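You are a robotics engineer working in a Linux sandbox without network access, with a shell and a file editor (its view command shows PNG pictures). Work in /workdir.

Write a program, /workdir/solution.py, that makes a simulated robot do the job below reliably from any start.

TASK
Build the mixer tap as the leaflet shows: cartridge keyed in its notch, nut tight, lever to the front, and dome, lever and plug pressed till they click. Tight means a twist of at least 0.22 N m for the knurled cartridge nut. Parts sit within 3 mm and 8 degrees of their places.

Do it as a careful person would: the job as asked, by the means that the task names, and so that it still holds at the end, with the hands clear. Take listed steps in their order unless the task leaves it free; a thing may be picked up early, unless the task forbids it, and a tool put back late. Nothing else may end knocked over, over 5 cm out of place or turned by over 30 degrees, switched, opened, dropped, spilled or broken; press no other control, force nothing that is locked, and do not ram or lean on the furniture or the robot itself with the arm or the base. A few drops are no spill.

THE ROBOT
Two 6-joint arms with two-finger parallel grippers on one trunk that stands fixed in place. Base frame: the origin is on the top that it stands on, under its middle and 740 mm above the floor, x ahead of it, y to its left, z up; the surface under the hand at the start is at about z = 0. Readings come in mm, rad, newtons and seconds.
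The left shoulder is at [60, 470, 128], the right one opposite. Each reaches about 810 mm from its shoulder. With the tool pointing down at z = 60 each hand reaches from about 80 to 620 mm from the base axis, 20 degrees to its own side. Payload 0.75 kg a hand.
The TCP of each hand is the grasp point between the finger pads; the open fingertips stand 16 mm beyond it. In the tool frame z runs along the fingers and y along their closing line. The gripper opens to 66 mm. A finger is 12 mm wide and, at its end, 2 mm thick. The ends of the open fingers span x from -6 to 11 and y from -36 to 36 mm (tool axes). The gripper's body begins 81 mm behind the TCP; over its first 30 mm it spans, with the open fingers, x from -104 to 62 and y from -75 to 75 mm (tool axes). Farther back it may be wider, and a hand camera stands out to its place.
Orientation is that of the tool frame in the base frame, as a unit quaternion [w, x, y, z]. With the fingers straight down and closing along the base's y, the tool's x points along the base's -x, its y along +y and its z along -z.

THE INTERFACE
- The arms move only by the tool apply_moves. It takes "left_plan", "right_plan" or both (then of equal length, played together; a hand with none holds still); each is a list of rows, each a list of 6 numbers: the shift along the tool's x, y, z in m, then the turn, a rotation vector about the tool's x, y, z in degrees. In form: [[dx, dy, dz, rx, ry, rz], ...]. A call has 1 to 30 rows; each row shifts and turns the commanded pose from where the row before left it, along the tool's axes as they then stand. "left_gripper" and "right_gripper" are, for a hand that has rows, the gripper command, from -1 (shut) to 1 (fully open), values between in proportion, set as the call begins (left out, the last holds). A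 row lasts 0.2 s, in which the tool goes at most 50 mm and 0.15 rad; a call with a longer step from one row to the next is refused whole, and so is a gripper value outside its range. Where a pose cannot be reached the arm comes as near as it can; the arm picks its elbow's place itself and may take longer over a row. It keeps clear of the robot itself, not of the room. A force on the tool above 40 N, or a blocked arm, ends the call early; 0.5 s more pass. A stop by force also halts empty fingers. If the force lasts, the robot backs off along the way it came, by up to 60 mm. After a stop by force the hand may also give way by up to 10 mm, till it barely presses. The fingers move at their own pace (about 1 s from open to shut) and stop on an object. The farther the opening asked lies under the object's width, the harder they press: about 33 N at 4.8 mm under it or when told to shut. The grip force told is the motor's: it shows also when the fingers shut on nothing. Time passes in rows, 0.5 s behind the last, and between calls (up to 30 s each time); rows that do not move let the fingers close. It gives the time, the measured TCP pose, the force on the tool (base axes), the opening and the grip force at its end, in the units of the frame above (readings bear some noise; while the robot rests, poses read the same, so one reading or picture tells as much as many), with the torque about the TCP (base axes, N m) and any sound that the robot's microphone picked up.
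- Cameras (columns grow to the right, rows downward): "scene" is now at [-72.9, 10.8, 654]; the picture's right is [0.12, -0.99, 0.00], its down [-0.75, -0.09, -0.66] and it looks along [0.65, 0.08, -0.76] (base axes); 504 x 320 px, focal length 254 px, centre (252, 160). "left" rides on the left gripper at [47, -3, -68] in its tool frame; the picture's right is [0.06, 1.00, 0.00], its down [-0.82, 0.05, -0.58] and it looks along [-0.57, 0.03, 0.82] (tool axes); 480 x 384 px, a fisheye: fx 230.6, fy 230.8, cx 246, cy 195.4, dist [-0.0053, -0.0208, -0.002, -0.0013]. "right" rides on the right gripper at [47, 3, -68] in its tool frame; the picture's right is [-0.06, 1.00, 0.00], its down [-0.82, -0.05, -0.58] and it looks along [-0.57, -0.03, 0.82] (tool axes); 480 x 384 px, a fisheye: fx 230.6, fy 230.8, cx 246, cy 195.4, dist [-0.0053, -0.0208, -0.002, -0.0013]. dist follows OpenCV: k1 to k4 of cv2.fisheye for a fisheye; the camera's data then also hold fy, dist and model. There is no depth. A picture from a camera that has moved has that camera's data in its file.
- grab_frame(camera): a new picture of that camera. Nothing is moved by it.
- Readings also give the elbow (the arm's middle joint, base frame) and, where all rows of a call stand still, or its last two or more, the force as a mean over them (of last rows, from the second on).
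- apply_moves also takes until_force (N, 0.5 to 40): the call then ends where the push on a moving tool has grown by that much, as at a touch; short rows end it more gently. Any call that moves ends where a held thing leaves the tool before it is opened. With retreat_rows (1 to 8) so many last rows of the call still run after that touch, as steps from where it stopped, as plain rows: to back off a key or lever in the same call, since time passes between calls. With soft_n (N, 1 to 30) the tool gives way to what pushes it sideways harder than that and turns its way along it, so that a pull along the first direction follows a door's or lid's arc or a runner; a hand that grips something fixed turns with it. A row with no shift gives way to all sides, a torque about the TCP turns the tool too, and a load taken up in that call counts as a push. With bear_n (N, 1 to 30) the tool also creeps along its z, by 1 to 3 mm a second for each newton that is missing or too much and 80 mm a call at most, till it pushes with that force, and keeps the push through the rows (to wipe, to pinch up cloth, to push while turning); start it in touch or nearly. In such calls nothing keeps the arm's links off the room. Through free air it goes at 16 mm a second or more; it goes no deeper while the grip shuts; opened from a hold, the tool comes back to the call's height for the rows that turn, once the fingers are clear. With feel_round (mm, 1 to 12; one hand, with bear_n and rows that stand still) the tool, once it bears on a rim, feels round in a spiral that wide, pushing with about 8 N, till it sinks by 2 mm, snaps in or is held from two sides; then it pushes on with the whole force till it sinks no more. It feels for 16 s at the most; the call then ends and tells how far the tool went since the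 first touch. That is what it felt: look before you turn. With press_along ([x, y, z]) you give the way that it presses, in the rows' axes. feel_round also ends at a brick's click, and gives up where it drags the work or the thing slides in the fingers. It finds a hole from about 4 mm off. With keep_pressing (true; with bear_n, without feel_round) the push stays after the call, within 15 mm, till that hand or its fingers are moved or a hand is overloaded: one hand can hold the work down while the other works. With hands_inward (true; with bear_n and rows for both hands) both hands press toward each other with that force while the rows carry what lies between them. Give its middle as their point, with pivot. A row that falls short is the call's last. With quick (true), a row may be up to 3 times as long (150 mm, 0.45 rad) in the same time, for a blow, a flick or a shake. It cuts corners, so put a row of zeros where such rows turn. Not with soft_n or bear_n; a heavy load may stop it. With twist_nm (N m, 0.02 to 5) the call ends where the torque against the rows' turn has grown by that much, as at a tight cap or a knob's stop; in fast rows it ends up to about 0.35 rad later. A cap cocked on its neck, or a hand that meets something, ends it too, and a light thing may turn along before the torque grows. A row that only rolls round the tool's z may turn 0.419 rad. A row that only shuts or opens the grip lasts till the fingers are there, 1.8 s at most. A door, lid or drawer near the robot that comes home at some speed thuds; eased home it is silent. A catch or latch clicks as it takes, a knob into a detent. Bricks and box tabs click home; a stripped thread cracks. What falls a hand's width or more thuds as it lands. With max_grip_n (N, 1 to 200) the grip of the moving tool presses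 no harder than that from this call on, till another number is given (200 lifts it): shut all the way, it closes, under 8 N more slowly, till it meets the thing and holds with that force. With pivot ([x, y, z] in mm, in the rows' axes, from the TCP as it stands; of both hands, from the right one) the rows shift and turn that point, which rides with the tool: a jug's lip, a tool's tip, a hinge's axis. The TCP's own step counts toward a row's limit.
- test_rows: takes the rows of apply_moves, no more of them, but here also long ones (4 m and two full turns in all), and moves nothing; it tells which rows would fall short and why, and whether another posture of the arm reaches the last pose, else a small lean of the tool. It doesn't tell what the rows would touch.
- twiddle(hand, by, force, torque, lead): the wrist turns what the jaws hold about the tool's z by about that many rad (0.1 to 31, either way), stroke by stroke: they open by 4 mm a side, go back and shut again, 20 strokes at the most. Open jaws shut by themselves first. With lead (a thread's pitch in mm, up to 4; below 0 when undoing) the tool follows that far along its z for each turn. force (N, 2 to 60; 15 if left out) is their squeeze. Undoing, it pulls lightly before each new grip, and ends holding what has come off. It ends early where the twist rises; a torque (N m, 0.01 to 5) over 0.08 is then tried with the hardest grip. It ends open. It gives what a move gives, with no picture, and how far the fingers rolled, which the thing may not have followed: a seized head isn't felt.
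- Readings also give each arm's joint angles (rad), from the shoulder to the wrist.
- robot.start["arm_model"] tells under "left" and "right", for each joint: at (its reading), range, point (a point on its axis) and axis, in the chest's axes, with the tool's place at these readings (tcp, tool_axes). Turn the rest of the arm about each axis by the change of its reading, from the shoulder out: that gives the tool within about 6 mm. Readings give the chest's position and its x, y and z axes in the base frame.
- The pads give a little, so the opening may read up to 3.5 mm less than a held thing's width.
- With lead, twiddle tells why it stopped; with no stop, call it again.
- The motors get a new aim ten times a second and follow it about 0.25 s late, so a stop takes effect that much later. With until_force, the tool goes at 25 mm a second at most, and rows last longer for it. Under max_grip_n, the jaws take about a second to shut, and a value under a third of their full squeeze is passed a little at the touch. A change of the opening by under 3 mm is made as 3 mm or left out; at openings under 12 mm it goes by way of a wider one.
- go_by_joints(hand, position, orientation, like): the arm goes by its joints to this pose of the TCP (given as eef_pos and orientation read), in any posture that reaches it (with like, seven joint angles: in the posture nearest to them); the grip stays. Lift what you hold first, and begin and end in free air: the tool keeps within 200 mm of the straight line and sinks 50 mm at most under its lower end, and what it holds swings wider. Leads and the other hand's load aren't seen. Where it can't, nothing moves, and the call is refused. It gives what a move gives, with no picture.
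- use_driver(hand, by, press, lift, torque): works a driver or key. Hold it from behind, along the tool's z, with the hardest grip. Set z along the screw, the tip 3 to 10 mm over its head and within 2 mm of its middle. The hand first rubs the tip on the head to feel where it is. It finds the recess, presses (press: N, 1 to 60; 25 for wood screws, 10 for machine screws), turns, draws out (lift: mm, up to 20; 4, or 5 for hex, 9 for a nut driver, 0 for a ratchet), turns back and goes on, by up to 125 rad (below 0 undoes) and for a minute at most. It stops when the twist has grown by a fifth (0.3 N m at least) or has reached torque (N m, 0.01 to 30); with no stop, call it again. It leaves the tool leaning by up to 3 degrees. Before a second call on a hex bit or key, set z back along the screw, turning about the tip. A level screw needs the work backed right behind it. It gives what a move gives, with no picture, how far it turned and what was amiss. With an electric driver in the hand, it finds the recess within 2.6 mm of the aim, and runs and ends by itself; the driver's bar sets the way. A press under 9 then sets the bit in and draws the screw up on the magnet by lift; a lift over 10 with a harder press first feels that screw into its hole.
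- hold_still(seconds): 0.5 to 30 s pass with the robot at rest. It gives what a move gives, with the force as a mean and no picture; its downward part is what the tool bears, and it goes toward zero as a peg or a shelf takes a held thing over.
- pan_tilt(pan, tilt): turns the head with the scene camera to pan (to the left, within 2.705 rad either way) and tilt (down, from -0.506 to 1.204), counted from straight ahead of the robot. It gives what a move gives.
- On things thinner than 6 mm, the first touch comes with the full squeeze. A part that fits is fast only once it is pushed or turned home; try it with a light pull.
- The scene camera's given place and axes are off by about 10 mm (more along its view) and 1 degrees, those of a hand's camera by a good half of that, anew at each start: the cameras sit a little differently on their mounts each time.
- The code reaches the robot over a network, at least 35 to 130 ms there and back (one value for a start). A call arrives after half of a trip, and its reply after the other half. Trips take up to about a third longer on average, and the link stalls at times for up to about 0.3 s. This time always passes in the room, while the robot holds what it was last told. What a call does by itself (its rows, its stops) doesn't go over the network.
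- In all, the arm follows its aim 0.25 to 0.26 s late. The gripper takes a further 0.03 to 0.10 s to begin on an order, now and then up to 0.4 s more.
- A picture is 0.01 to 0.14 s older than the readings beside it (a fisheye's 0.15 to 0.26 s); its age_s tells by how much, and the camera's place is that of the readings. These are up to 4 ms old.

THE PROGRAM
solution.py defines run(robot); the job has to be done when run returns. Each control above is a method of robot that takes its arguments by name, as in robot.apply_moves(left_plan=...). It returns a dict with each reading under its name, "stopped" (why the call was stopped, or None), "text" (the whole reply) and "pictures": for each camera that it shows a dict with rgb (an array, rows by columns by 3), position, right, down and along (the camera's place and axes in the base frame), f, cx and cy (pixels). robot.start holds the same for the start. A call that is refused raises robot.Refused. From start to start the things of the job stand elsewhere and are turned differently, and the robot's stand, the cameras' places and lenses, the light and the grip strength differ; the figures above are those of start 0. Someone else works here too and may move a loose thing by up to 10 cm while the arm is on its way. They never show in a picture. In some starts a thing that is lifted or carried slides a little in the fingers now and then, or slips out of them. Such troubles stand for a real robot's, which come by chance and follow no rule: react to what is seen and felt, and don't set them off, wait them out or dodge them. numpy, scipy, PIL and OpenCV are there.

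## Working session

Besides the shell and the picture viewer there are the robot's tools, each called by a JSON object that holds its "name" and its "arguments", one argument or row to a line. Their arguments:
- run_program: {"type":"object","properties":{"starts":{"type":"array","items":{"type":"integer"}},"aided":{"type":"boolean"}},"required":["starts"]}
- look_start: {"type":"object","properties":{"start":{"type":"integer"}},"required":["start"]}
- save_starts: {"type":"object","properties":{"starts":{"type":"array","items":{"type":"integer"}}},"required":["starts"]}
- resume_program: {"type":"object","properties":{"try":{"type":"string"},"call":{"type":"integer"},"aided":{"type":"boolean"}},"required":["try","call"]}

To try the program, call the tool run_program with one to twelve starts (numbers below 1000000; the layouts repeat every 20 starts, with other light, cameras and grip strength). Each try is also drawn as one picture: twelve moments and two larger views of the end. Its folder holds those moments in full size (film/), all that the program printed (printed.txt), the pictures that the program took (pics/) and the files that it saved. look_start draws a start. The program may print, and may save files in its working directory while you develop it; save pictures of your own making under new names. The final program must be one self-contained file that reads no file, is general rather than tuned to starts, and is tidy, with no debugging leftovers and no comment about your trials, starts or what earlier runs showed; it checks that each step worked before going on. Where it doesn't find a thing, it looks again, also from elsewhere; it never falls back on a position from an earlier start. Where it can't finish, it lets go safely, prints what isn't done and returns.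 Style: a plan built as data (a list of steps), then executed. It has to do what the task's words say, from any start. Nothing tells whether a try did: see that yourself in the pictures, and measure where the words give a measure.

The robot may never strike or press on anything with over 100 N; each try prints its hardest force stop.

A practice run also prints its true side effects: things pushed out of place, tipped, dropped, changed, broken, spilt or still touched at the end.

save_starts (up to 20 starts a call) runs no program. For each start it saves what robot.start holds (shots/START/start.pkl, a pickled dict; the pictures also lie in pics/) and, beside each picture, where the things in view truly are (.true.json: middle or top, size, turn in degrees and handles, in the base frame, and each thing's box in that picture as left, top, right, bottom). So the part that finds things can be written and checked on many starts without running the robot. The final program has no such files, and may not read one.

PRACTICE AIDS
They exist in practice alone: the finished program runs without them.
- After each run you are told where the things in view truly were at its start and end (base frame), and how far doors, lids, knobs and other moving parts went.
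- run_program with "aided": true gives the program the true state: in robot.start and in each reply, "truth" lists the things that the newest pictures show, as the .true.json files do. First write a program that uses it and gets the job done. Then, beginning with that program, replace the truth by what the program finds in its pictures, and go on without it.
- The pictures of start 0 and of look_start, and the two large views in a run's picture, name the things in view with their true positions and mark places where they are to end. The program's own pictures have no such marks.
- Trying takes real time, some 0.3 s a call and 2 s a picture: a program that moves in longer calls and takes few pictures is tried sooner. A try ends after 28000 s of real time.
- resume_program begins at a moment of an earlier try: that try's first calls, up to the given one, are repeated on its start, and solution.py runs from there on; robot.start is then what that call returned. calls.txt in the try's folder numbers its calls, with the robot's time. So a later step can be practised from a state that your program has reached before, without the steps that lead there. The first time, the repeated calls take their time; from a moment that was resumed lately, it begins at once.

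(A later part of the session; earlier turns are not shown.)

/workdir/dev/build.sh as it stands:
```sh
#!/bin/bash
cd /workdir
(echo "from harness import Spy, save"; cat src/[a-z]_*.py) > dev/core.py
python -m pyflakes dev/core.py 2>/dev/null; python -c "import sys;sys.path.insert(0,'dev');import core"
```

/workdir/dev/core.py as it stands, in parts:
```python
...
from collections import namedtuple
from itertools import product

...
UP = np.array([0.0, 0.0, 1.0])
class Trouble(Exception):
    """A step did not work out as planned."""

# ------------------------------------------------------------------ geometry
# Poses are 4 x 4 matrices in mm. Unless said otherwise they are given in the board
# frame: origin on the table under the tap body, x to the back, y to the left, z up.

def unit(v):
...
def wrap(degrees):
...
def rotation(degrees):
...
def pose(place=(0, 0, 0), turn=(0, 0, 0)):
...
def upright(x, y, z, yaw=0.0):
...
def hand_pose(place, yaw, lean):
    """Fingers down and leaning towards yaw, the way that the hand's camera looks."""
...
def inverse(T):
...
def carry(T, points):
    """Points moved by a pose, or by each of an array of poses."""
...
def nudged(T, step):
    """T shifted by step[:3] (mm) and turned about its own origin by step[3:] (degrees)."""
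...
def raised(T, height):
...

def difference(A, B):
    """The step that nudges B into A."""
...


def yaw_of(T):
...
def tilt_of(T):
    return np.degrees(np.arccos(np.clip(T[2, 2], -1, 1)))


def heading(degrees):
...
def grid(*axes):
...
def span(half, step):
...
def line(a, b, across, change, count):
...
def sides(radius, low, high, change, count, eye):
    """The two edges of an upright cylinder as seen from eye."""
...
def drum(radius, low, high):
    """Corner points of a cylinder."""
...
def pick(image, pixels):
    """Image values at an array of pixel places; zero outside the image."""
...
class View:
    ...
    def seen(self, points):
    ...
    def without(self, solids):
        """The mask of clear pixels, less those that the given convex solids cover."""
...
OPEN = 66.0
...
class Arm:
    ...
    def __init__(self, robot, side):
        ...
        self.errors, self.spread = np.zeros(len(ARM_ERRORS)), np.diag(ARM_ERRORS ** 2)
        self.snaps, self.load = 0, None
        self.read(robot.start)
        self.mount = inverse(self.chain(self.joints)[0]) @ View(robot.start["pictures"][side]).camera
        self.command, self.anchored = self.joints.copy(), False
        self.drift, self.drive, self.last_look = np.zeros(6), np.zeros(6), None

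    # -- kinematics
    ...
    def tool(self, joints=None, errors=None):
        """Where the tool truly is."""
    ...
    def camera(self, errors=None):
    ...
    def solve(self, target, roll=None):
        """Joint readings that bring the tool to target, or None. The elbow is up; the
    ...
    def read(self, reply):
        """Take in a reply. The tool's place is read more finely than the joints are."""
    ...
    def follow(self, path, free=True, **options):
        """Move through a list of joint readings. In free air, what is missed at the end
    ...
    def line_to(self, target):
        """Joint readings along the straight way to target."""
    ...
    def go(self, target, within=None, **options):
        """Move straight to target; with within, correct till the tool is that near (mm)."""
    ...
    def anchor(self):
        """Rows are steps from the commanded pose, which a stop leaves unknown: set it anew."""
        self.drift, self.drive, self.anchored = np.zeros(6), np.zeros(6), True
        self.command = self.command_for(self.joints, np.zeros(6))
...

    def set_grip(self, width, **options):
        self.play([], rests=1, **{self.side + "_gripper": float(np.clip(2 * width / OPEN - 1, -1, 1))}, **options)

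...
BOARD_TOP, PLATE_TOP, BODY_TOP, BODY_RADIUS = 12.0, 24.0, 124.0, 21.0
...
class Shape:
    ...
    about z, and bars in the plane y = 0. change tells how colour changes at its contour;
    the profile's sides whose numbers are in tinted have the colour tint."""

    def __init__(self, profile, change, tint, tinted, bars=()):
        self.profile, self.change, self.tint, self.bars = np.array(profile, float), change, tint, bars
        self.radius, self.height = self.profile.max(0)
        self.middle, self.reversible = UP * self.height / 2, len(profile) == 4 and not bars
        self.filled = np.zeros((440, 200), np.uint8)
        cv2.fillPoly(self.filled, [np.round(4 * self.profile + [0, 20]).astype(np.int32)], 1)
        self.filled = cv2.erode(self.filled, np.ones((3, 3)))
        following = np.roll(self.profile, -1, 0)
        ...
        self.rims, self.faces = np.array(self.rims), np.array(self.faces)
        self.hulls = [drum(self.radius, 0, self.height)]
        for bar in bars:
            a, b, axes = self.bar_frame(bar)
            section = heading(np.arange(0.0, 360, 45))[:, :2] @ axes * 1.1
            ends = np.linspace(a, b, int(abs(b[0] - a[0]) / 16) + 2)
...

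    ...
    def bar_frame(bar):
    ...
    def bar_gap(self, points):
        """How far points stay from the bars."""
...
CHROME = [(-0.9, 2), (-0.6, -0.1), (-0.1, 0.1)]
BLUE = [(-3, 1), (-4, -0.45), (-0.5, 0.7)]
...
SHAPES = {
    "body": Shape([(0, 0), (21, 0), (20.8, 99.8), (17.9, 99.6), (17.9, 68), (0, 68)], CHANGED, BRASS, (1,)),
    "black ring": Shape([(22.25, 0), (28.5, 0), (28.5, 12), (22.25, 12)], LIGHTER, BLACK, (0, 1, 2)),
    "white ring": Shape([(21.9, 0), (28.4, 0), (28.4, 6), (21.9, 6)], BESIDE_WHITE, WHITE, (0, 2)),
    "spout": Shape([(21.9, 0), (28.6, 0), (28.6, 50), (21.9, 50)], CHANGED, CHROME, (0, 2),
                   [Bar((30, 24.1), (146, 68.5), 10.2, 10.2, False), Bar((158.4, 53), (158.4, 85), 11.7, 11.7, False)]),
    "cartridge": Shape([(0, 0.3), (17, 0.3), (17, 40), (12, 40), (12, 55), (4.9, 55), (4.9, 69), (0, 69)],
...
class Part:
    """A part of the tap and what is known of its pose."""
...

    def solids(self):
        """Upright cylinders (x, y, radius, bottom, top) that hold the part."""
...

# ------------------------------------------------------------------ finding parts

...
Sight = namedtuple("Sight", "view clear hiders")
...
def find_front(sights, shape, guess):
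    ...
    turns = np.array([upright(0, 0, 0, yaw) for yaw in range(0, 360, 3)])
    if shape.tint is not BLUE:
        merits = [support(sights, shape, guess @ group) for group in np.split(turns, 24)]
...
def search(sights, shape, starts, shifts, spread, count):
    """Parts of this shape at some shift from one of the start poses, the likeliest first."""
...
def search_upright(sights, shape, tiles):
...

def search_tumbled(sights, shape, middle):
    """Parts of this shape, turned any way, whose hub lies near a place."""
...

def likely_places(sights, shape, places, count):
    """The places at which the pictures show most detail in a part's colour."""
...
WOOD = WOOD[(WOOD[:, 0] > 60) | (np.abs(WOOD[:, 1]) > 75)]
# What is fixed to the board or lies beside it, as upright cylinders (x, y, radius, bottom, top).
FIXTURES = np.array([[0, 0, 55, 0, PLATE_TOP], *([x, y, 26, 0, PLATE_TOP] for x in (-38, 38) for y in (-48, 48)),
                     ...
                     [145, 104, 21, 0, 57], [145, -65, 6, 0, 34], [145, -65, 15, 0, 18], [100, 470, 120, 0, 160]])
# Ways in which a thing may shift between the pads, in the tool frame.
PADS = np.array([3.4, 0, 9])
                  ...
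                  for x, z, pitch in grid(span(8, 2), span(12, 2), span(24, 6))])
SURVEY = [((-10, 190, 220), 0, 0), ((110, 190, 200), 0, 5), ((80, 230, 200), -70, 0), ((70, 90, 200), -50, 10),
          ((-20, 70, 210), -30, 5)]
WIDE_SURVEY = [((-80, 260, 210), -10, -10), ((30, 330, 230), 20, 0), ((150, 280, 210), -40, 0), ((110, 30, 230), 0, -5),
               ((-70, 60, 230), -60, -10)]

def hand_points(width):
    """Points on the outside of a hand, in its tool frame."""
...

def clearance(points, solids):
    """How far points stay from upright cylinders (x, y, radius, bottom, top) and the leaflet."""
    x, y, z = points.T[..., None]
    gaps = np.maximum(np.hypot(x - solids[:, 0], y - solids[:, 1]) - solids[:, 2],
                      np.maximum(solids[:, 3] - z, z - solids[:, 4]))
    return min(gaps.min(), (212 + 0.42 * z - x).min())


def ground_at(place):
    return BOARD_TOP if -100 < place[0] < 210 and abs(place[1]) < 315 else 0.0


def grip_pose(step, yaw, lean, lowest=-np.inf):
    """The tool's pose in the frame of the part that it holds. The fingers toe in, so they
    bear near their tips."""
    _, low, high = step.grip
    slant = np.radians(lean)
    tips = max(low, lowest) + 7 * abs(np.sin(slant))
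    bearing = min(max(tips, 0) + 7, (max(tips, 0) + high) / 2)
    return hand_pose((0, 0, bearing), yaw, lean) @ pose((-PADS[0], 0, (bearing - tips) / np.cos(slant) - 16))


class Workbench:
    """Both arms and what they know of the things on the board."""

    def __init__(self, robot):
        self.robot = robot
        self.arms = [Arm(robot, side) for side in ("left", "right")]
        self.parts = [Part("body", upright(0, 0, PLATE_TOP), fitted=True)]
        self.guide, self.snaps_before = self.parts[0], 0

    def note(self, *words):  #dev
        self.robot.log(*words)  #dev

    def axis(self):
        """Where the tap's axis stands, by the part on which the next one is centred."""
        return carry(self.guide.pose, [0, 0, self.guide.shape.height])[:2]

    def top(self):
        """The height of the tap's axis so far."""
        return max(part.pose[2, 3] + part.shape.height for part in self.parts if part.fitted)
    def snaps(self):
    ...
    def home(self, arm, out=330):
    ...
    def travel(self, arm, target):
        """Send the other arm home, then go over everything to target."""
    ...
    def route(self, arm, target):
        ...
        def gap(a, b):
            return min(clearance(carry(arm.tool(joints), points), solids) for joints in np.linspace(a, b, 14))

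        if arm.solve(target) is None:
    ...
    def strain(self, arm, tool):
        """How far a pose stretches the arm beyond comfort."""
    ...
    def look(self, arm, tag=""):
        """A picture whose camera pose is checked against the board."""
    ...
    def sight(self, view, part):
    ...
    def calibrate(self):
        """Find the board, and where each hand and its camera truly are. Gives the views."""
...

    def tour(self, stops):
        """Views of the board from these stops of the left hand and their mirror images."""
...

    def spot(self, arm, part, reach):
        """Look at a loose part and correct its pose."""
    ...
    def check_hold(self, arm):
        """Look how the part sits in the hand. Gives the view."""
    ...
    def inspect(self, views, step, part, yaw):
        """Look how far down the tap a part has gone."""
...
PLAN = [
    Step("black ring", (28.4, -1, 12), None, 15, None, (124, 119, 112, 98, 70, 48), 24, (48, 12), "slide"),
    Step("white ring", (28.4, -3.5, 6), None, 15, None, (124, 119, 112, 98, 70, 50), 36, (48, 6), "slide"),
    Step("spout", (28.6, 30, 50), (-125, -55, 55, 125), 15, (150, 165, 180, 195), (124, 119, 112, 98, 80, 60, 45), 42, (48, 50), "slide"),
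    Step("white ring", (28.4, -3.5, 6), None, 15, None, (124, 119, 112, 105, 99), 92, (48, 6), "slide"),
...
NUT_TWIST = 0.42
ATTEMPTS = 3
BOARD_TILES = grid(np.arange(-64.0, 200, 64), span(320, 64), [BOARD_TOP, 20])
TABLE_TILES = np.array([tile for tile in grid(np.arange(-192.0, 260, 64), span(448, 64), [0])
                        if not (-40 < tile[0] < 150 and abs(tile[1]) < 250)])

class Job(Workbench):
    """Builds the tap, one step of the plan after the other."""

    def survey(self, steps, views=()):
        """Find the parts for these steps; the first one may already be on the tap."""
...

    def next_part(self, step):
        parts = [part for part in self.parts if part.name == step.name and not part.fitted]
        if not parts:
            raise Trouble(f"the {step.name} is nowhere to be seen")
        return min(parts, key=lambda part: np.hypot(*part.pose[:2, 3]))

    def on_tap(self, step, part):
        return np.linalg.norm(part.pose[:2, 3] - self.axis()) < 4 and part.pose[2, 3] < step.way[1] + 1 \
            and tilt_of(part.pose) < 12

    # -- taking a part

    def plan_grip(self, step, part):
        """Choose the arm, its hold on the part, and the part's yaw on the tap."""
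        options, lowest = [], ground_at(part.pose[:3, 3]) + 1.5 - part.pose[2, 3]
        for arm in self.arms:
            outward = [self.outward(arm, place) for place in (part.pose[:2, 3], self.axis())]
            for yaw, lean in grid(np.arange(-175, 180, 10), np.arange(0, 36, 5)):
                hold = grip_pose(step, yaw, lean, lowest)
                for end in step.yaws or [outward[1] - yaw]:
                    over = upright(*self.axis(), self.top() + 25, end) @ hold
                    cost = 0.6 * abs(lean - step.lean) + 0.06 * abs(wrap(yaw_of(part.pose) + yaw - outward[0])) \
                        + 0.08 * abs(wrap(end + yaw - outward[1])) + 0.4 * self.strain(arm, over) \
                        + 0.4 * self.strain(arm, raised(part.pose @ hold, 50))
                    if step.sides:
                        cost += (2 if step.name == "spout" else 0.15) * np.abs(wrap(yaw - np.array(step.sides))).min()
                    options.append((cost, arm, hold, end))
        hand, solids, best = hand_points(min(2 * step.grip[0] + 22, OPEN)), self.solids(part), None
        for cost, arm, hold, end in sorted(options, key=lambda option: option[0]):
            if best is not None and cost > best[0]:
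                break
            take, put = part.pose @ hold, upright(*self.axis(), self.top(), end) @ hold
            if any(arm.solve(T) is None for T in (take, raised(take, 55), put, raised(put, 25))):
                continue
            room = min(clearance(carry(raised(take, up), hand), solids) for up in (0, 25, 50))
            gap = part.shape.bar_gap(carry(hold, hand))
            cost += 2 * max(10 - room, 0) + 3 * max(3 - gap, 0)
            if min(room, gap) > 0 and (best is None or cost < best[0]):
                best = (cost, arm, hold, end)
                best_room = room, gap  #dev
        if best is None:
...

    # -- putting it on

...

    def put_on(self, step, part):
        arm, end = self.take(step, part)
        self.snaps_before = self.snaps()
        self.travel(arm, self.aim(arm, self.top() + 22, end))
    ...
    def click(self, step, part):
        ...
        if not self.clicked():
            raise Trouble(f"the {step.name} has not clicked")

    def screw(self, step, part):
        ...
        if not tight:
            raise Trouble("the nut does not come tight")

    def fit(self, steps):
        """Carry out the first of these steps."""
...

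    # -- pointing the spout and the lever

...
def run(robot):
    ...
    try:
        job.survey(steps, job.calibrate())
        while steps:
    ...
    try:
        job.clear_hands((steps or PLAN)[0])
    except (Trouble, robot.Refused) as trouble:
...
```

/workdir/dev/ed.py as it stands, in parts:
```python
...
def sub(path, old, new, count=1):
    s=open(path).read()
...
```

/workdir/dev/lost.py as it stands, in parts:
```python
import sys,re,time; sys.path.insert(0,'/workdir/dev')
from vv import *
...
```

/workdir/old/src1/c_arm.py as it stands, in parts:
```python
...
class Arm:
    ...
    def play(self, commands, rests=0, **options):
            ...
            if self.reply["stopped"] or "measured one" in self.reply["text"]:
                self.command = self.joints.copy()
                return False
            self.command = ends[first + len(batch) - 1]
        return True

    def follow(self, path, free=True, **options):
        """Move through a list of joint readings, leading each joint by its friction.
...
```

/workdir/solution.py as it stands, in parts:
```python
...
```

View /tmp/a.png

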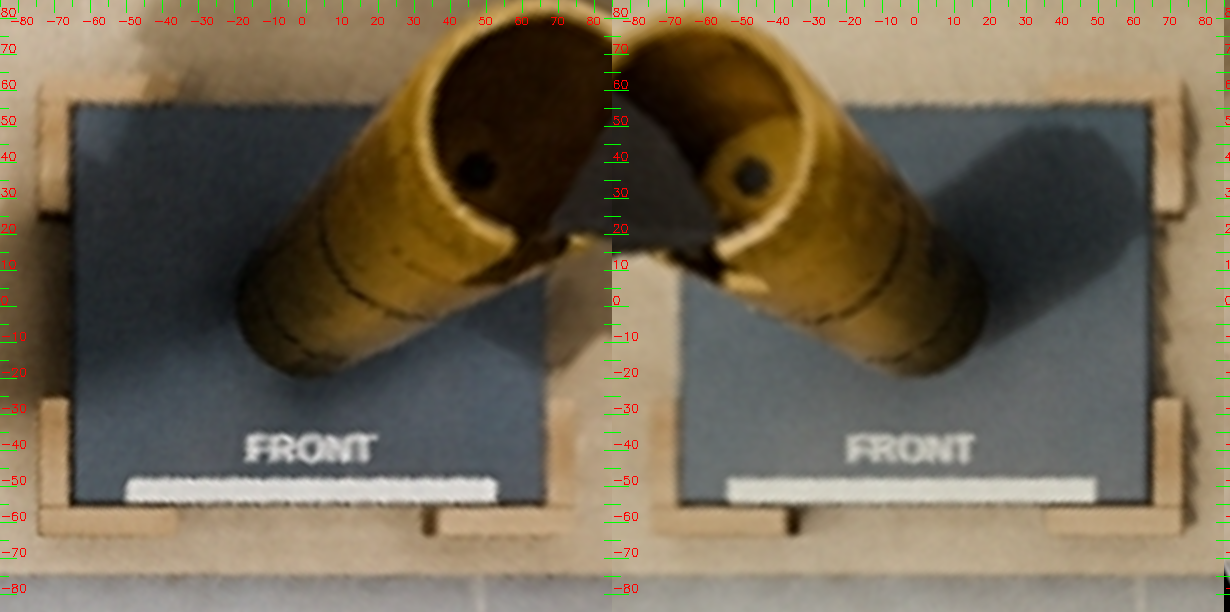

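```bash
cd /workdir/dev; cat > /tmp/e3.py <<'EOF'
import sys; sys.path.insert(0,'/workdir/dev')
from ed import *
# ---- geometry
sub(A,'''def difference(A, B):''','''def drawn_back(tool, distance):
    """The tool moved upwards as far as it can without a shift along its closing line."""
    return pose(tool[:3, 3] + distance * unit(UP - tool[:3, 1] * tool[2, 1]), tool[:3, :3])


def angle_between(a, b):
    return np.degrees(np.arccos(np.clip(a @ b, -1, 1)))


def turned_towards(a, b, degrees):
    """The rotation that turns the direction a that far towards b."""
    return rotation(unit(np.cross(a, b) + [1e-9, 0, 0]) * degrees)


def difference(A, B):''')
sub(A,'''    return np.degrees(np.arccos(np.clip(T[2, 2], -1, 1)))''','''    return angle_between(T[:3, 2], UP)''')
# ---- arm
sub(C,'''        self.snaps, self.load = 0, None
''','''        self.snaps, self.load, self.lost = 0, None, False
''')
sub(C,'''                self.command, self.anchored = self.joints.copy(), False
                return False
''','''                self.command = self.joints.copy()
                if self.load is not None and "left the tool" in self.reply["text"]:
                    self.lost = True
                    raise Trouble(f"the {self.load.name} has slipped out of the hand")
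                return False
''')
sub(C,'self.command, self.anchored = self.joints.copy(), False\n        self.drift,','self.command = self.joints.copy()\n        self.drift,')
sub(C,'self.drift, self.drive, self.anchored = np.zeros(6), np.zeros(6), True','self.drift, self.drive = np.zeros(6), np.zeros(6)')
# ---- shapes
sub(E_,'''    the profile's sides whose numbers are in tinted have the colour tint."""

    def __init__(self, profile, change, tint, tinted, bars=()):
''','''    the profile's sides whose numbers are in tinted have the colour tint; droop is how far it
    tips towards its front when it stands on the ground."""

    def __init__(self, profile, change, tint, tinted, bars=(), droop=0):
''')
sub(E_,'''        self.middle, self.reversible = UP * self.height / 2, len(profile) == 4 and not bars
''','''        self.middle, self.reversible = UP * self.height / 2, len(profile) == 4 and not bars
        self.down = rotation((0, -droop, 0)) @ -UP
        self.safe_tilt = 0.55 * np.degrees(np.arctan2(self.profile[1, 0], 0.55 * self.height))
''')
sub(E_,'11.7, 11.7, False)]),','11.7, 11.7, False)], 20),')
sub(E_,'''        self.hulls = [drum(self.radius, 0, self.height)]
''','''        self.hulls = [np.vstack([drum(radius, z, z)[:24] for radius, z in cv2.convexHull(np.float32(profile))[:, 0]
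                                 if radius > 0.8 * self.radius or radius and z in (self.profile[0, 1], self.height)])]
''')
between(E_,'    def solids(self):','# ------------------------------------------------------------------ finding parts','''    def middle(self):
        return carry(self.pose, self.shape.middle)

    def solids(self):
        """Upright cylinders that hold the part."""
        middles = [(hull.min(0) + hull.max(0))[:2] / 2 for hull in self.hulls()]
        return np.array([[*middle, 0, 0, np.linalg.norm(hull[:, :2] - middle, axis=1).max(), hull[:, 2].min(), hull[:, 2].max()]
                         for middle, hull in zip(middles, self.hulls())])


''')
between(E_,'def search_tumbled(','def likely_places(','''def search_step(shape):
    return max(shape.radius, shape.height / 2, 15) / 6


def search_tumbled(sights, shape, middle):
    """Parts of this shape, turned any way, whose hub's middle lies near a place."""
    tilts = np.linspace(0, 180, 9)[:5 if shape.reversible else 9]
    turns = [rotation(tilt * axis) for tilt in tilts
             for axis in heading(np.linspace(0, 360, 1 + int(15.5 * np.sin(np.radians(tilt))), endpoint=False))]
    return search(sights, shape, [pose(middle, turn) @ pose(-shape.middle) for turn in turns],
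                  search_step(shape) * grid(span(3, 1), span(3, 1), span(4, 1)), np.diag([5.0, 5, 5, 12, 12, 12]) ** 2, 8)


''')
s=open(E_).read();s=s[:s.index('def likely_places(')]
s+='''def detail_at(sights, shape, places):
    """How much detail in a part's colour the pictures show around each of many places."""
    total, weights = 0.2 * np.log(0.01), 0.2
    for view, clear, _ in sights:
        edges = np.linalg.norm(cv2.morphologyEx(view.rgb, cv2.MORPH_GRADIENT, np.ones((3, 3))), axis=-1)
        tinted = cv2.morphologyEx(np.uint8(view.tinted(view.rgb, shape.tint)), cv2.MORPH_OPEN, np.ones((2, 2)))
        detail = cv2.GaussianBlur(np.clip(edges / 30 - 0.5, 0, 1), (0, 0), 2) * cv2.dilate(tinted, np.ones((3, 3)))
        detail, in_sight = (pick(cv2.GaussianBlur(image, (0, 0), 0.6 * shape.radius), view.seen(places))
                            for image in (detail * clear, clear))
        weight = in_sight ** 2 * (200 / np.linalg.norm(places - view.camera[:3, 3], axis=1)) ** 3
        total, weights = total + weight * np.log(0.01 + detail / (in_sight + 0.1)), weights + weight
    return np.exp(total / weights)
'''
open(E_,'w').write(s)

# ---- workbench
between(F,'# What is fixed to the board','# Ways in which a thing','''# Solids are upright boxes with round corners: (x, y, half depth, half width, radius, bottom, top).
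# The fixed ones: plate, its guides, ring stands, pegs, and the zones beyond the board's ends.
FIXTURES = np.array([
    [0, 0, 55, 65, 0, 0, PLATE_TOP], *([x, y, 19, 19.5, 0, 0, 21] for x in (-44.5, 44.5) for y in (-54.5, 54.5)),
    *([x, y, 0, 0, radius, 0, top] for x, y in ((-30, 135), (-30, 230), (55, 190)) for radius, top in ((24, 20), (18, 26))),
    [145, 104, 0, 0, 21, 0, 57], [145, -65, 0, 0, 6, 0, 34], [145, -65, 0, 0, 15, 0, 18],
    *([100, y, 100, 60, 60, 0, 130] for y in (-470, 470))])
''')
sub(F,'''               ((-70, 60, 230), -60, -10)]''','''               ((-70, 60, 230), -60, -10), ((-190, 90, 210), -20, -5), ((-170, 240, 210), -40, -10)]''')
between(F,'def clearance(','class Workbench','''def clearance(points, solids):
    """How far points stay from solids and from the leaflet."""
    aside = np.linalg.norm(np.maximum(np.abs(points[:, None, :2] - solids[:, :2]) - solids[:, 2:4], 0), axis=-1)
    x, _, z = points.T[..., None]
    gaps = np.maximum(aside - solids[:, 4], np.maximum(solids[:, 5] - z, z - solids[:, 6]))
    return min(gaps.min(), (212 + 0.42 * z - x).min())


def ground_at(points):
    """The height of the plate, the board or the table under points."""
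    x, y, _ = points.T
    return np.select([(abs(x) < 56) & (abs(y) < 66), (abs(x - 55) < 131) & (abs(y) < 291)], [PLATE_TOP, BOARD_TOP], 0)


def headroom(points):
    return (points[:, 2] - ground_at(points)).min()


def hold_at(height, depth, yaw, lean):
    """The tool's pose in the frame of a part that it holds at a height on its axis, with
    the fingertips depth beyond the axis."""
    return hand_pose((0, 0, height), yaw, lean) @ pose((-PADS[0], 0, depth - 16))


def upright_hold(low, high, yaw, lean):
    """A hold between two heights. The fingers toe in, so they bear near their tips."""
    slant = np.radians(lean)
    tips = low + 7 * abs(np.sin(slant))
    bearing = min(max(tips, 0) + 7, (max(tips, 0) + high) / 2)
    return hold_at(bearing, (bearing - tips) / np.cos(slant), yaw, lean)


def rests(shape, hold):
    """Ways to set a held part down: standing, on its side, upside down. Gives for each its
    cost and the part's orientation. It may be left a little tilted, to spare the hand's lean."""
    along = hold[:3, 2]
    side = unit(along * [shape.tint is not CHROME or not shape.bars, 1, 0])
    for rank, (down, slack) in enumerate(((shape.down, shape.safe_tilt), (side, 8), (UP, shape.safe_tilt))):
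        lean = angle_between(down, along)
        tilt = np.clip(lean - 35, 0, slack)
        if lean - tilt < 56:
            down = turned_towards(down, along, tilt) @ down
            yield 150 * rank + lean + 10 * tilt / slack, turned_towards(down, -UP, angle_between(down, -UP))


''')
sub(F,'''            return min(clearance(carry(arm.tool(joints), points), solids) for joints in np.linspace(a, b, 14))
''','''            swept = np.vstack([carry(arm.tool(joints), points) for joints in np.linspace(a, b, 14)])
            return min(clearance(swept, solids), headroom(swept))
''')
between(F,'    def tour(self, stops):','    def spot(self','''    def look_from(self, arm, target):
        """A list with the view from target or from above it; empty where neither can be had."""
        for extra in range(0, 120, 20):
            above = raised(target, extra)
            if arm.solve(above) is not None and clearance(carry(above, hand_points(OPEN)), self.solids()) > 20:
                if arm.width < OPEN - 3:
                    arm.set_grip(OPEN)
                self.travel(arm, above)
                return [self.look(arm, "survey")]
        return []

    def tour(self, stops):
        """Views of the board from these stops of the left hand and their mirror images."""
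        return [view for (arm, way), (place, yaw, lean) in product(zip(self.arms, (1, -1)), stops)
                for view in self.look_from(arm, hand_pose(np.multiply(place, [1, way, 1]), yaw * way, lean))]

    def unexplained(self, views):
        """Sights of all that is not a known part."""
        hulls = [hull for part in self.parts for hull in part.hulls()]
        return [Sight(view, view.without(hulls), []) for view in views if view.registered]

    def loose(self, name):
        return [part for part in self.parts if part.name == name and not part.fitted]

    def fits_in(self, name, where):
        """Whether no known part is already there."""
        middle = carry(where, SHAPES[name].middle)
        return all(np.linalg.norm(part.middle() - middle) > min(part.shape.height, SHAPES[name].height) / 2 + 1
                   for part in self.parts)

    def survey(self, names, views=()):
        """Find those of the named parts that stand on the board. Gives the views."""
        views = [*views, *self.tour(SURVEY)]
        self.parts = [part for part in self.parts if part.fitted]
        sights = self.unexplained(views)
        finds = [(find, name) for name in set(names) for find in search_upright(sights, SHAPES[name], TILES)]
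        for find, name in sorted(finds, key=lambda entry: -entry[0].merit):
            room = min(np.linalg.norm((part.pose - find.pose)[:2, 3]) - part.shape.radius for part in self.parts)
            if find.merit > 0.42 and len(self.loose(name)) < names.count(name) and room > SHAPES[name].radius - 6:
                self.parts.append(Part(name, find.pose))
                self.note("found", name, find.pose[:3, 3], "yaw", round(yaw_of(find.pose)), "tilt", round(tilt_of(find.pose), 1), round(find.merit, 2))  #dev
        return views

    def leads(self, views, shape, last):
        """Places where these views suggest a part that was last seen at last."""
        cell = 6 * search_step(shape)
        places = grid(np.arange(-300, 230, cell), span(380, cell), [0])
        places[:, 2] = ground_at(places) + shape.radius / 2 + shape.height / 4 + 6
        sights, doubtful = self.unexplained(views), []
        merits = detail_at(sights, shape, places) * np.exp(-np.linalg.norm((places - last)[:, :2], axis=1) / 250)
        for k in np.argsort(-merits)[:60]:
            for find in search_tumbled(sights, shape, places[k])[:1]:
                self.note("   lead", places[k], round(merits[k], 3), round(find.merit, 2), carry(find.pose, shape.middle), round(tilt_of(find.pose)))  #dev
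                if find.merit > 0.5:
                    yield carry(find.pose, shape.middle)
                elif find.merit > 0.3:
                    doubtful.append(find)
        for find in sorted(doubtful, key=lambda find: -find.merit)[:4]:
            yield carry(find.pose, shape.middle)

    def study(self, name, middle):
        """Look at a place closely from three sides. Tells whether the named part is there."""
        arm = min(self.arms, key=lambda arm: np.linalg.norm(middle - carry(arm.from_base, arm.pivots[1])))
        views, part = [], Part(name, pose(middle))
        for yaw in self.outward(arm, middle) + np.array([-70, 0, 70]):
            views += self.look_from(arm, hand_pose(middle + (70 + part.shape.radius) * UP - 35 * heading(yaw), yaw, 5))
        sights = [sight for view in views for sight in self.sight(view, part)]
        finds = search_tumbled(sights, part.shape, middle)
        if finds and np.linalg.norm(carry(finds[0].pose, part.shape.middle) - middle) > 8:
            finds += search_tumbled(sights, part.shape, carry(finds[0].pose, part.shape.middle))
        for find in sorted(finds, key=lambda find: -find.merit):
            self.note("   study", name, len(views), carry(find.pose, part.shape.middle), "tilt", round(tilt_of(find.pose)), np.array([(f.merit, tilt_of(f.pose)) for f in finds[:5]]).ravel(), self.robot.true(name, find.pose))  #dev
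            if find.merit > 0.45 and self.fits_in(name, find.pose):
                part.pose = find.pose
                if part.shape.reversible and tilt_of(find.pose) > 90:
                    part.pose = find.pose @ pose(2 * part.shape.middle, (180, 0, 0))
                self.parts.append(part)
                return True
            break  #dev
        return False

''')
sub(F,'SURVEY = [((-10','TILES = grid(np.arange(-64.0, 200, 64), span(320, 64), [BOARD_TOP, 20])\nSURVEY = [((-10')

# ---- job
between(G,'ATTEMPTS = 3','class Job','''ATTEMPTS = 8


def awkwardness(step, yaw):
    """The cost of holding a part from this side."""
    if step.sides is None:
        return 0
    return (2 if step.name == "spout" else 0.15) * np.abs(wrap(yaw - np.array(step.sides))).min()


def opening_for(step):
    return min(2 * step.grip[0] + 22, OPEN)


''')
between(G,'    def survey(self, steps','    # -- putting it on','''    def next_part(self, step):
        if not self.loose(step.name):
            raise Trouble(f"the {step.name} is nowhere to be seen")
        return min(self.loose(step.name), key=lambda part: np.hypot(*part.pose[:2, 3]))

    def on_tap(self, step, part):
        keyed = step.yaws is not None and len(step.yaws) == 1
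        return np.linalg.norm(part.pose[:2, 3] - self.axis()) < 4 and step.seat - 4 < part.pose[2, 3] < step.way[1] + 1 \\
            and tilt_of(part.pose) < 12 and not (keyed and abs(wrap(yaw_of(part.pose) - step.yaws[0])) > 15)

    def find_again(self, steps, last):
        """After a mishap, find the parts for these steps. The first one, last seen at last,
        may be on the tap or lie anywhere, turned any way."""
        step, names, shape = steps[0], [step.name for step in steps], SHAPES[steps[0].name]
        views = self.survey(names)
        if len(self.loose(step.name)) == names.count(step.name):
            part = self.next_part(step)
            self.parts.remove(part)
            if self.study(step.name, part.middle()):
                return
        part = Part(step.name, upright(0, 0, step.seat))
        near = [view for view in views if view.registered and np.hypot(*view.camera[:2, 3]) < 220]
        on_tap = [part.middle() for yaw in step.yaws or (0,) if near and self.inspect(near, step, part, yaw)][:1]
        if np.hypot(*last[:2]) < 70:
            on_tap.append(np.r_[self.axis(), self.top() + shape.height / 2 - 5])
        if not any(self.study(step.name, place) for place in on_tap):
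            views += self.tour(WIDE_SURVEY)
            any(self.study(step.name, place) for place in self.leads(views, shape, last))

    # -- taking a part

    def room_to_take(self, step, part, hold):
        """How far the hand stays from other things, from the part's own bars, and from the ground."""
        hand, take, solids = hand_points(opening_for(step)), part.pose @ hold, self.solids(part)
        return (clearance(np.vstack([carry(drawn_back(take, by), hand) for by in (0, 15, 35, 55)]), solids),
                part.shape.bar_gap(carry(hold, np.vstack([hand, hand_points(2 * step.grip[0])]))),
                headroom(carry(take, hand)))

    def cost_to_take(self, step, part, arm, hold):
        take = part.pose @ hold
        if arm.solve(take) is None or arm.solve(drawn_back(take, 55)) is None:
            return np.inf
        room, gap, above = self.room_to_take(step, part, hold)
        return 2 * max(10 - room, 0) + 3 * max(3 - gap, 0) if min(room, gap, above) > 0.2 else np.inf

    def plan_grip(self, step, part):
        """Choose the arm, its hold on a standing part, and the part's yaw on the tap; or None."""
        options, (_, low, high) = [], step.grip
        for arm, (yaw, lean) in product(self.arms, grid(np.arange(-175, 180, 10), np.arange(0, 36, 5))):
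            hold = upright_hold(low, high, yaw, lean)
            take, outward = part.pose @ hold, self.outward(arm, self.axis())
            cost = 0.6 * abs(lean - step.lean) + awkwardness(step, yaw) + 0.5 * max(155 - tilt_of(take), 0) \\
                + 0.06 * abs(wrap(yaw_of(take) + 180 - self.outward(arm, take[:2, 3]))) + 0.4 * self.strain(arm, raised(take, 50))
            for end in step.yaws or [outward - yaw]:
                over = upright(*self.axis(), self.top() + 25, end) @ hold
                options.append((cost + 0.08 * abs(wrap(end + yaw - outward)) + 0.4 * self.strain(arm, over), arm, yaw, lean, end))
        least, best = np.inf, None
        for cost, arm, yaw, lean, end in sorted(options, key=lambda option: option[0]):
            if cost > least or tilt_of(part.pose) > 48:
                break
            hold = upright_hold(low, high, yaw, lean)
            short = np.clip(1.5 - self.room_to_take(step, part, hold)[2], 0, high - low - 4)
            hold = upright_hold(low + short, high, yaw, lean)
            put = upright(*self.axis(), self.top(), end) @ hold
            if arm.solve(put) is not None and arm.solve(raised(put, 25)) is not None:
                cost += self.cost_to_take(step, part, arm, hold) + short
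                if cost < least:
                    least, best = cost, (arm, hold, end)
        if best:  #dev
            self.note("plan", step.name, best[0].side, "cost", round(least), "room", np.array(self.room_to_take(step, part, best[1])), "side", round(wrap(yaw_of(best[1]) + 180)), "end", round(best[2]), "hand yaw", round(wrap(yaw_of(part.pose @ best[1]) + 180)), "lean", round(180 - tilt_of(best[1])))  #dev
        return best

    def take(self, step, part, arm, hold, level=True):
        """Pick a part up; with level, bring it upright as it rises."""
        take, back = part.pose @ hold, drawn_back(part.pose @ hold, 1)[:3, 3] - (part.pose @ hold)[:3, 3]
        wall = carry(part.pose, drum(step.grip[0], 0, step.grip[2]))
        depth = ((wall - carry(take, [PADS[0], 0, 16])) @ back).max()
        arm.set_grip(opening_for(step))
        self.travel(arm, drawn_back(part.pose @ hold, depth + 40))
        self.spot(arm, part, 12)
        arm.go(drawn_back(part.pose @ hold, depth + 12))
        self.spot(arm, part, 6)
        arm.go(drawn_back(part.pose @ hold, depth + 5), within=1.5)
        if not arm.go(part.pose @ hold, within=1.3):
            raise Trouble(f"the fingers met something beside the {step.name}")
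        self.spot(arm, part, 4)
        if np.linalg.norm(difference(part.pose @ hold, arm.tool())[:3]) > 2:
            arm.go(part.pose @ hold, within=1.3)
        self.note("   at", difference(part.pose @ hold, arm.tool()))  #dev
        arm.set_grip(0)
        self.note("   shut", arm.width, arm.reply[arm.side + "_grip_force"], difference(part.pose @ hold, arm.tool()))  #dev
        arm.load, part.in_hand = part, inverse(arm.tool()) @ part.pose
        self.check_hold(arm)
        if abs(arm.width - 2 * step.grip[0]) > 4.5:
            raise Trouble(f"the {step.name} was not gripped across its middle")
        for lift in (10, 15, 15, 15) if step.name == "spout" else (12, 20):
            target = raised(part.pose, lift)
            if level:
                target = upright(*target[:3, 3], yaw_of(target))
            if not arm.go(target @ inverse(part.in_hand), free=False):
                raise Trouble(f"the {step.name} could not be lifted")
            self.check_hold(arm)

    def let_go(self, arm, rise):
        """Open the hand a little and draw it back."""
        part, arm.load, arm.lost, width = arm.load, None, False, arm.width
        if part is not None:
            part.pose, part.in_hand, width = arm.tool() @ part.in_hand, None, max(width, 2 * part.shape.radius - 2)
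        arm.set_grip(min(width + 14, OPEN))
        while rise > 5 and arm.solve(drawn_back(arm.tool(), rise)) is None:
            rise -= 5
        arm.go(drawn_back(arm.tool(), rise))

    # -- setting a part down

    def plan_place(self, arm, part, hold, turn):
        """The tool's pose that sets a part, so held and turned, on a free spot; or None."""
        hand, solids, options = carry(hold, hand_points(OPEN)), self.solids(part), []
        own = np.vstack(part.shape.hulls)
        for yaw in range(0, 360, 30):
            start = upright(0, 0, 0, yaw) @ pose(turn=turn) @ pose(-part.shape.middle)
            start = raised(start, BOARD_TOP - carry(start, own)[:, 2].min())
            for x, y in grid(np.arange(-30, 151, 30), span(240, 30)):
                where = pose((x, y, 0)) @ start
                if headroom(carry(where, hand)) < 0.5:
                    continue
                room = min(clearance(carry(where, own[::3]), solids), clearance(carry(where, hand), solids) + 12, 30)
                # The next hold comes from the part's top, which is best turned to the robot.
                cost = 0.03 * np.hypot(*(where - part.pose)[:2, 3]) + 8 * where[0, 2] - room \\
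                    + 0.05 * abs(wrap(yaw_of(where @ hold) + 180 - self.outward(arm, where[:3, 3])))
                options += [(cost, where @ hold)] * int(room > 14)
        return next((target for _, target in sorted(options, key=lambda option: option[0])
                     if arm.solve(target) is not None and arm.solve(drawn_back(target, 50)) is not None), None)

    def put_down(self, arm):
        """Set what the hand holds on a free spot of the board, as upright as can be."""
        part = arm.load
        for _, turn in rests(part.shape, inverse(part.in_hand)):
            target = self.plan_place(arm, part, inverse(part.in_hand), turn)
            if target is not None:
                where = target @ part.in_hand
                self.note("   put down", part.name, where[:3, 3], "tilt", round(tilt_of(where)), "lean", round(180 - tilt_of(target)))  #dev
                self.travel(arm, raised(target, 20))
                self.check_hold(arm)
                arm.go(raised(target, 3 - headroom(np.vstack(part.hulls(target @ part.in_hand)))))
                arm.go(raised(arm.tool(), -3), free=False)
                return self.let_go(arm, 50)
        raise Trouble(f"there is no place to set the {part.name} down")

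    def turn_up(self, step, part):
        """Take a part that lies badly and set it down better."""
        _, low, high = max(part.shape.walls)
        options, least, best = [], np.inf, None
        for height, yaw, lean in grid(np.linspace(low, high, 7)[1::2], np.arange(-175, 180, 10), np.arange(-175, 180, 10)):
            hold = hold_at(height, min(7, part.shape.radius / 2), yaw, lean)
            take = part.pose @ hold
            if tilt_of(take) > 124:
                cost = 0.8 * (180 - tilt_of(take)) + 40 * abs(take[2, 1]) + 0.3 * awkwardness(step, yaw) \\
                    + 0.5 * abs(height - part.shape.height / 2)
                options += [(cost + extra, arm, hold, turn) for extra, turn in rests(part.shape, hold) for arm in self.arms]
        for cost, arm, hold, turn in sorted(options, key=lambda option: option[0]):
            if cost > least:
                break
            cost += 0.4 * self.strain(arm, part.pose @ hold) + self.cost_to_take(step, part, arm, hold)
            if cost < least - 3 and self.plan_place(arm, part, hold, turn) is not None:
                least, best = cost, (arm, hold)
        if best is None:
            raise Trouble(f"there is no way to take the {step.name}")
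        self.note("turn up", step.name, best[0].side, "cost", round(least), "tilt", round(tilt_of(part.pose)), "lean", round(180 - tilt_of(part.pose @ best[1])), "room", np.array(self.room_to_take(step, part, best[1])))  #dev
        self.take(step, part, *best, level=False)
        self.put_down(best[0])
        self.parts.remove(part)
        if not self.study(step.name, part.middle()):
            raise Trouble(f"the {step.name} has rolled away")

    def clear_hands(self):
        """After a mishap: put down what is still held and take both hands home."""
        for arm in self.arms:
            part = arm.load
            if part is not None and not arm.lost and abs(arm.width - 2 * part.shape.radius) < 5:
                part.pose = arm.tool() @ part.in_hand
                over_tap = np.hypot(*part.pose[:2, 3]) < 5 and part.pose[2, 3] < self.top() + 2
                if not over_tap and headroom(np.vstack(part.hulls())) > 12:
                    with suppress(Trouble):
                        self.put_down(arm)
            arm.set_grip(arm.width, max_grip_n=200)
            if arm.load is not None:
                self.let_go(arm, 40)
        for arm in sorted(self.arms, key=lambda arm: abs(arm.tool()[1, 3])):
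            self.route(arm, self.home(arm))
            arm.anchor()

''')
sub(G,'''    def put_on(self, step, part):
        arm, end = self.take(step, part)
''','''    def put_on(self, step, part, arm, hold, end):
        self.take(step, part, arm, hold)
''')
between(G,'    def fit(self, steps):','    # -- pointing the spout','''    def attempt(self, step, anew):
        """One go at a step; with anew, a part that is already on the tap is put on afresh."""
        part = self.next_part(step)
        if anew or not self.on_tap(step, part):
            for _ in range(4):
                plan = self.plan_grip(step, part)
                if plan is not None:
                    break
                self.turn_up(step, part)
                part = self.parts[-1]
            else:
                raise Trouble(f"the {step.name} does not come to stand")
            self.put_on(step, part, *plan)
        getattr(self, step.finish)(step, part)
        if part.pose[2, 3] - step.seat > (4 if step.finish == "slide" else 3) or tilt_of(part.pose) > 6:
            raise Stuck(f"the {step.name} does not sit in its place")
        part.pose, part.fitted = upright(*self.axis(), step.seat, yaw_of(part.pose)), True
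        self.guide = part if step.name in ("cartridge", "lever") else self.guide

    def fit(self, steps):
        """Carry out the first of these steps, trying again after a mishap."""
        step, stuck, self.snaps_before = steps[0], 0, self.snaps()
        for attempt in range(ATTEMPTS):
            try:
                if attempt:
                    last = self.next_part(step).middle() if self.loose(step.name) else np.zeros(3)
                    self.clear_hands()
                    self.find_again(steps, last)
                    save(self, f"found{attempt}_{len(steps)}")  #dev
                return self.attempt(step, anew=stuck > 0 and stuck % 2 == 0)
            except (Trouble, self.robot.Refused) as trouble:
                stuck += isinstance(trouble, Stuck)
                print(f"{step.name}: {trouble}")
                self.note("TROUBLE", step.name, trouble)  #dev
        raise Trouble(f"the {step.name} could not be fitted")

''')
sub(G,'raise Trouble(f"the {step.name} has not clicked")','raise Stuck(f"the {step.name} has not clicked")')
sub(G,'raise Trouble("the nut does not come tight")','raise Stuck("the nut does not come tight")')
sub(G,'job.survey(steps, job.calibrate())','job.survey([step.name for step in steps], job.calibrate())')
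sub(G,'job.clear_hands((steps or PLAN)[0])','job.clear_hands()')
sub(A,'from itertools import product','from contextlib import suppress\nfrom itertools import product')
sub(A,'''

# ------------------------------------------------------------------ geometry''','''

class Stuck(Trouble):
    """A part is on the tap but does not go home."""


# ------------------------------------------------------------------ geometry''')
EOF
python /tmp/e3.py && bash build.sh; python - <<'EOF'
import sys; sys.path.insert(0,'/workdir/dev')
from core import *
for n,s in SHAPES.items(): print(n,len(s.hulls[0]),sorted(set(map(tuple,np.c_[np.hypot(*s.hulls[0][:,:2].T),s.hulls[0][:,2]].round(1).tolist()))),round(s.safe_tilt),s.walls and max(s.walls))
EOF
```

```text
body 72 [(17.9, 99.6), (20.8, 99.8), (21.0, 0.0)] 12 (np.float64(20.9), np.float64(1.0), np.float64(98.8))
black ring 96 [(22.2, 0.0), (22.2, 12.0), (22.3, 0.0), (22.3, 12.0), (28.5, 0.0), (28.5, 12.0)] 42 (np.float64(28.5), np.float64(1.0), np.float64(11.0))
white ring 96 [(21.9, 0.0), (21.9, 6.0), (28.4, 0.0), (28.4, 6.0)] 46 (np.float64(28.4), np.float64(1.0), np.float64(5.0))
spout 96 [(21.9, 0.0), (21.9, 50.0), (28.6, 0.0), (28.6, 50.0)] 25 (np.float64(28.6), np.float64(1.0), np.float64(49.0))
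cartridge 72 [(4.9, 69.0), (17.0, 0.3), (17.0, 40.0)] 13 (np.float64(17.0), np.float64(1.3), np.float64(39.0))
nut 72 [(21.5, 0.0), (24.5, 0.0), (24.7, 18.9)] 37 (np.float64(24.575), np.float64(1.0), np.float64(17.9))
dome 96 [(26.0, 0.0), (26.0, 42.0), (28.8, 0.0), (29.0, 36.0)] 27 (np.float64(28.925), np.float64(1.0), np.float64(35.0))
lever 72 [(6.0, 0.0), (20.7, 23.9), (20.8, 0.0)] 32 (np.float64(20.75), np.float64(1.0), np.float64(22.9))
plug 72 [(5.8, 0.0), (8.9, 6.7), (8.9, 12.5)] 20 (np.float64(8.85), np.float64(7.7), np.float64(11.5))
```

```bash
cd /workdir/dev; cat > /tmp/e4.py <<'EOF'
import sys; sys.path.insert(0,'/workdir/dev')
from ed import *
between(E_,'        self.hulls = [np.vstack([drum(radius','        for bar in bars:\n            a, b, axes = self.bar_frame(bar)\n            section','''        corners = cv2.convexHull(np.float32([*profile, (0, 0), (0, self.height)]))[:, 0]
        self.hulls = [np.vstack([radius * heading(np.arange(0.0, 360, 15)) + z * UP for radius, z in corners if radius])]
''')
sub(E_,'''        self.down = rotation''','''        self.round = all(bar.end[0] < 1.5 * self.radius for bar in bars)
        self.down = rotation''')
sub(E_,'if shape.tint is not BLUE:','if not shape.round:')
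sub(F,'[shape.tint is not CHROME or not shape.bars, 1, 0]','[shape.round, 1, 0]')
EOF
python /tmp/e4.py; bash build.sh; cat > exp_inject.py <<'EOF'
"""Practice only: lets parts fall on the way to the tap, to exercise the recovery."""
import core
from core import *
from harness import *
P=1.0; ONLY=None
class Clumsy(Job):
    def put_on(self,step,part,arm,hold,end):
        n=sum(p.fitted for p in self.parts)
        done=self.__dict__.setdefault('dropped',set())
        rng=np.random.default_rng([int(abs(self.arms[0].rest[0])*1e4),n])
        if n in done or rng.random()>P or (ONLY and step.name not in ONLY): return core.Job0.put_on(self,step,part,arm,hold,end)
        done.add(n)
        self.take(step,part,arm,hold)
        a=arm.tool()@part.in_hand;b=upright(*self.axis(),self.top()+22,end)
        d=difference(b,a);mid=nudged(a,d*rng.uniform(0.15,1.0));mid[2,3]=b[2,3]
        while arm.solve(mid@inverse(part.in_hand)) is None: mid=nudged(mid,difference(b,mid)*.3)
        self.travel(arm,mid@inverse(part.in_hand))
        self.note('DROP',step.name,mid[:3,3])
        T=nudged(arm.tool(),np.r_[unit(d[:3]*[1,1,0])*15,0,0,0])
        arm.follow(arm.line_to(T),**{arm.side+'_gripper':1.0})
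        arm.lost=True
        raise Trouble('dropped on purpose')
core.Job0=core.Job;core.Job=Clumsy
run=core.run
EOF
cd ..; printf "import sys; sys.path.insert(0,'/workdir/dev')\nfrom exp_inject import run\n" > solution.py
```

```text
(no output)
```

{"name": "run_program", "arguments": {
  "starts": [5,8],
  "aided": true
}}

```text
start 5: the program ran to its end; ended at 3100 s after 1519 calls; force stops 0; side effects: none; picture: runs/034_start5/film.png
truly, at the start (base frame, mm): black base ring middle [245.0, 145.0, 26.0], turned -90.0 degrees; white slide ring middle [245.0, 240.0, 23.0], turned -90.0 degrees; white slide ring middle [330.0, 200.0, 23.0], turned -90.0 degrees; swivel spout middle [420.0, 187.0, 60.0], turned 90.0 degrees; blue tap cartridge middle [244.0, -116.0, 47.0], turned -55.0 degrees; knurled cartridge nut middle [245.0, -210.0, 22.0], turned -90.0 degrees; chrome dome middle [324.0, -143.0, 35.0], turned -7.0 degrees; tap lever middle [420.0, -93.0, 37.0], turned 0.0 degrees; red lever plug middle [330.0, -215.0, 19.0], turned -90.0 degrees; tap body middle [275.0, 10.0, 68.0], turned -90.0 degrees; tap parts board middle [330.0, 10.0, 28.0], turned -90.0 degrees; mixer tap leaflet middle [641.0, 40.0, 133.0], turned -84.0 degrees; folded blue t-shirt middle [391.0, -447.0, 29.0], turned -89.0 degrees; folded blue t-shirt middle [397.0, -443.0, 9.0], turned -91.0 degrees; blue work t-shirt middle [378.0, 479.0, 54.0], its own corners (two of the hem, then the upper outer ends) [[467.0, 449.0, 2.0], [418.0, 468.0, 1.0], [481.0, 540.0, 16.0], [451.0, 522.0, 5.0]], the middle of its top edge [349.0, 484.0, 98.0], 10% lying open
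truly, at the end (base frame, mm): black base ring middle [275.0, 10.0, 30.0], turned -59.0 degrees; white slide ring middle [244.0, 243.0, 23.0], turned -106.0 degrees; white slide ring middle [275.0, 11.0, 39.0], turned -69.0 degrees; swivel spout middle [317.0, 127.0, 33.0], turned 154.0 degrees; blue tap cartridge middle [244.0, -116.0, 47.0], turned -55.0 degrees; knurled cartridge nut middle [245.0, -210.0, 22.0], turned -90.0 degrees; chrome dome middle [324.0, -143.0, 35.0], turned -7.0 degrees; tap lever middle [420.0, -93.0, 36.0], turned 0.0 degrees; red lever plug middle [330.0, -215.0, 19.0], turned -90.0 degrees; blue work t-shirt middle [378.0, 479.0, 54.0], its own corners (two of the hem, then the upper outer ends) [[467.0, 449.0, 2.0], [418.0, 468.0, 1.0], [481.0, 540.0, 16.0], [451.0, 522.0, 5.0]], the middle of its top edge [349.0, 484.0, 98.0], 10% lying open; folded blue t-shirt middle [391.0, -447.0, 29.0], turned -89.0 degrees; folded blue t-shirt middle [397.0, -443.0, 9.0], turned -91.0 degrees; tap body middle [275.0, 10.0, 68.0], turned -90.0 degrees; tap parts board middle [330.0, 10.0, 28.0], turned -90.0 degrees
black ring: dropped on purpose
black ring: the black ring is nowhere to be seen
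black ring: the black ring is nowhere to be seen
black ring: there is no way to take the black ring
white ring: dropped on purpose
white ring: the white ring does not sit in its place
spout: dropped on purpose
spout: the spout is nowhere to be seen
spout: the spout is nowhere to be seen
spout: the spout is nowhere to be seen
spout: the spout is nowhere to be seen
spout: the spout is nowhere to be seen
spout: the spout is nowhere to be seen
spout: the spout is nowhere to be seen
Stopped: the spout could not be fitted. Not done: spout, white ring, cartridge, nut, dome, lever, plug, pointing the spout

start 8: the program ran to its end; ended at 1791 s after 918 calls; force stops 0; side effects: none; picture: runs/034_start8/film.png
truly, at the start (base frame, mm): black base ring middle [245.0, 145.0, 26.0], turned -90.0 degrees; white slide ring middle [245.0, 240.0, 23.0], turned -90.0 degrees; white slide ring middle [330.0, 200.0, 23.0], turned -90.0 degrees; swivel spout middle [420.0, 187.0, 60.0], turned 90.0 degrees; blue tap cartridge middle [244.0, -116.0, 47.0], turned -55.0 degrees; knurled cartridge nut middle [256.0, -194.0, 22.0], turned -73.0 degrees; chrome dome middle [330.0, -125.0, 35.0], turned -90.0 degrees; tap lever middle [420.0, -93.0, 37.0], turned 0.0 degrees; red lever plug middle [330.0, -215.0, 19.0], turned -90.0 degrees; tap body middle [275.0, 10.0, 68.0], turned -90.0 degrees; tap parts board middle [330.0, 10.0, 28.0], turned -90.0 degrees; mixer tap leaflet middle [582.0, 72.0, 133.0], turned -90.0 degrees; blue work t-shirt middle [378.0, 479.0, 54.0], its own corners (two of the hem, then the upper outer ends) [[467.0, 449.0, 2.0], [418.0, 468.0, 1.0], [481.0, 540.0, 16.0], [451.0, 522.0, 5.0]], the middle of its top edge [349.0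, 484.0, 98.0], 10% lying open; folded blue t-shirt middle [391.0, -447.0, 29.0], turned -89.0 degrees; folded blue t-shirt middle [397.0, -443.0, 9.0], turned -91.0 degrees
truly, at the end (base frame, mm): black base ring middle [276.0, 10.0, 30.0], turned 77.0 degrees; white slide ring middle [245.0, 240.0, 23.0], turned -90.0 degrees; white slide ring middle [275.0, 10.0, 39.0], turned -84.0 degrees; swivel spout middle [226.0, -67.0, 35.0], turned 154.0 degrees; blue tap cartridge middle [244.0, -116.0, 47.0], turned -55.0 degrees; knurled cartridge nut middle [256.0, -194.0, 22.0], turned -73.0 degrees; chrome dome middle [336.0, -145.0, 35.0], turned -79.0 degrees; tap lever middle [420.0, -93.0, 36.0], turned 0.0 degrees; red lever plug middle [330.0, -215.0, 19.0], turned -90.0 degrees; blue work t-shirt middle [378.0, 479.0, 54.0], its own corners (two of the hem, then the upper outer ends) [[467.0, 449.0, 2.0], [418.0, 468.0, 1.0], [481.0, 540.0, 16.0], [451.0, 522.0, 5.0]], the middle of its top edge [349.0, 484.0, 98.0], 10% lying open; folded blue t-shirt middle [391.0, -447.0, 29.0], turned -89.0 degrees; folded blue t-shirt middle [397.0, -443.0, 9.0], turned -91.0 degrees; tap body middle [276.0, 9.0, 68.0], turned -90.0 degrees; tap parts board middle [330.0, 10.0, 28.0], turned -90.0 degrees
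black ring: dropped on purpose
white ring: dropped on purpose
spout: dropped on purpose
spout: the spout is nowhere to be seen
spout: the spout is nowhere to be seen
spout: the spout is nowhere to be seen
spout: the spout is nowhere to be seen
spout: the spout is nowhere to be seen
spout: the spout is nowhere to be seen
spout: the spout is nowhere to be seen
Stopped: the spout could not be fitted. Not done: spout, white ring, cartridge, nut, dome, lever, plug, pointing the spout
```

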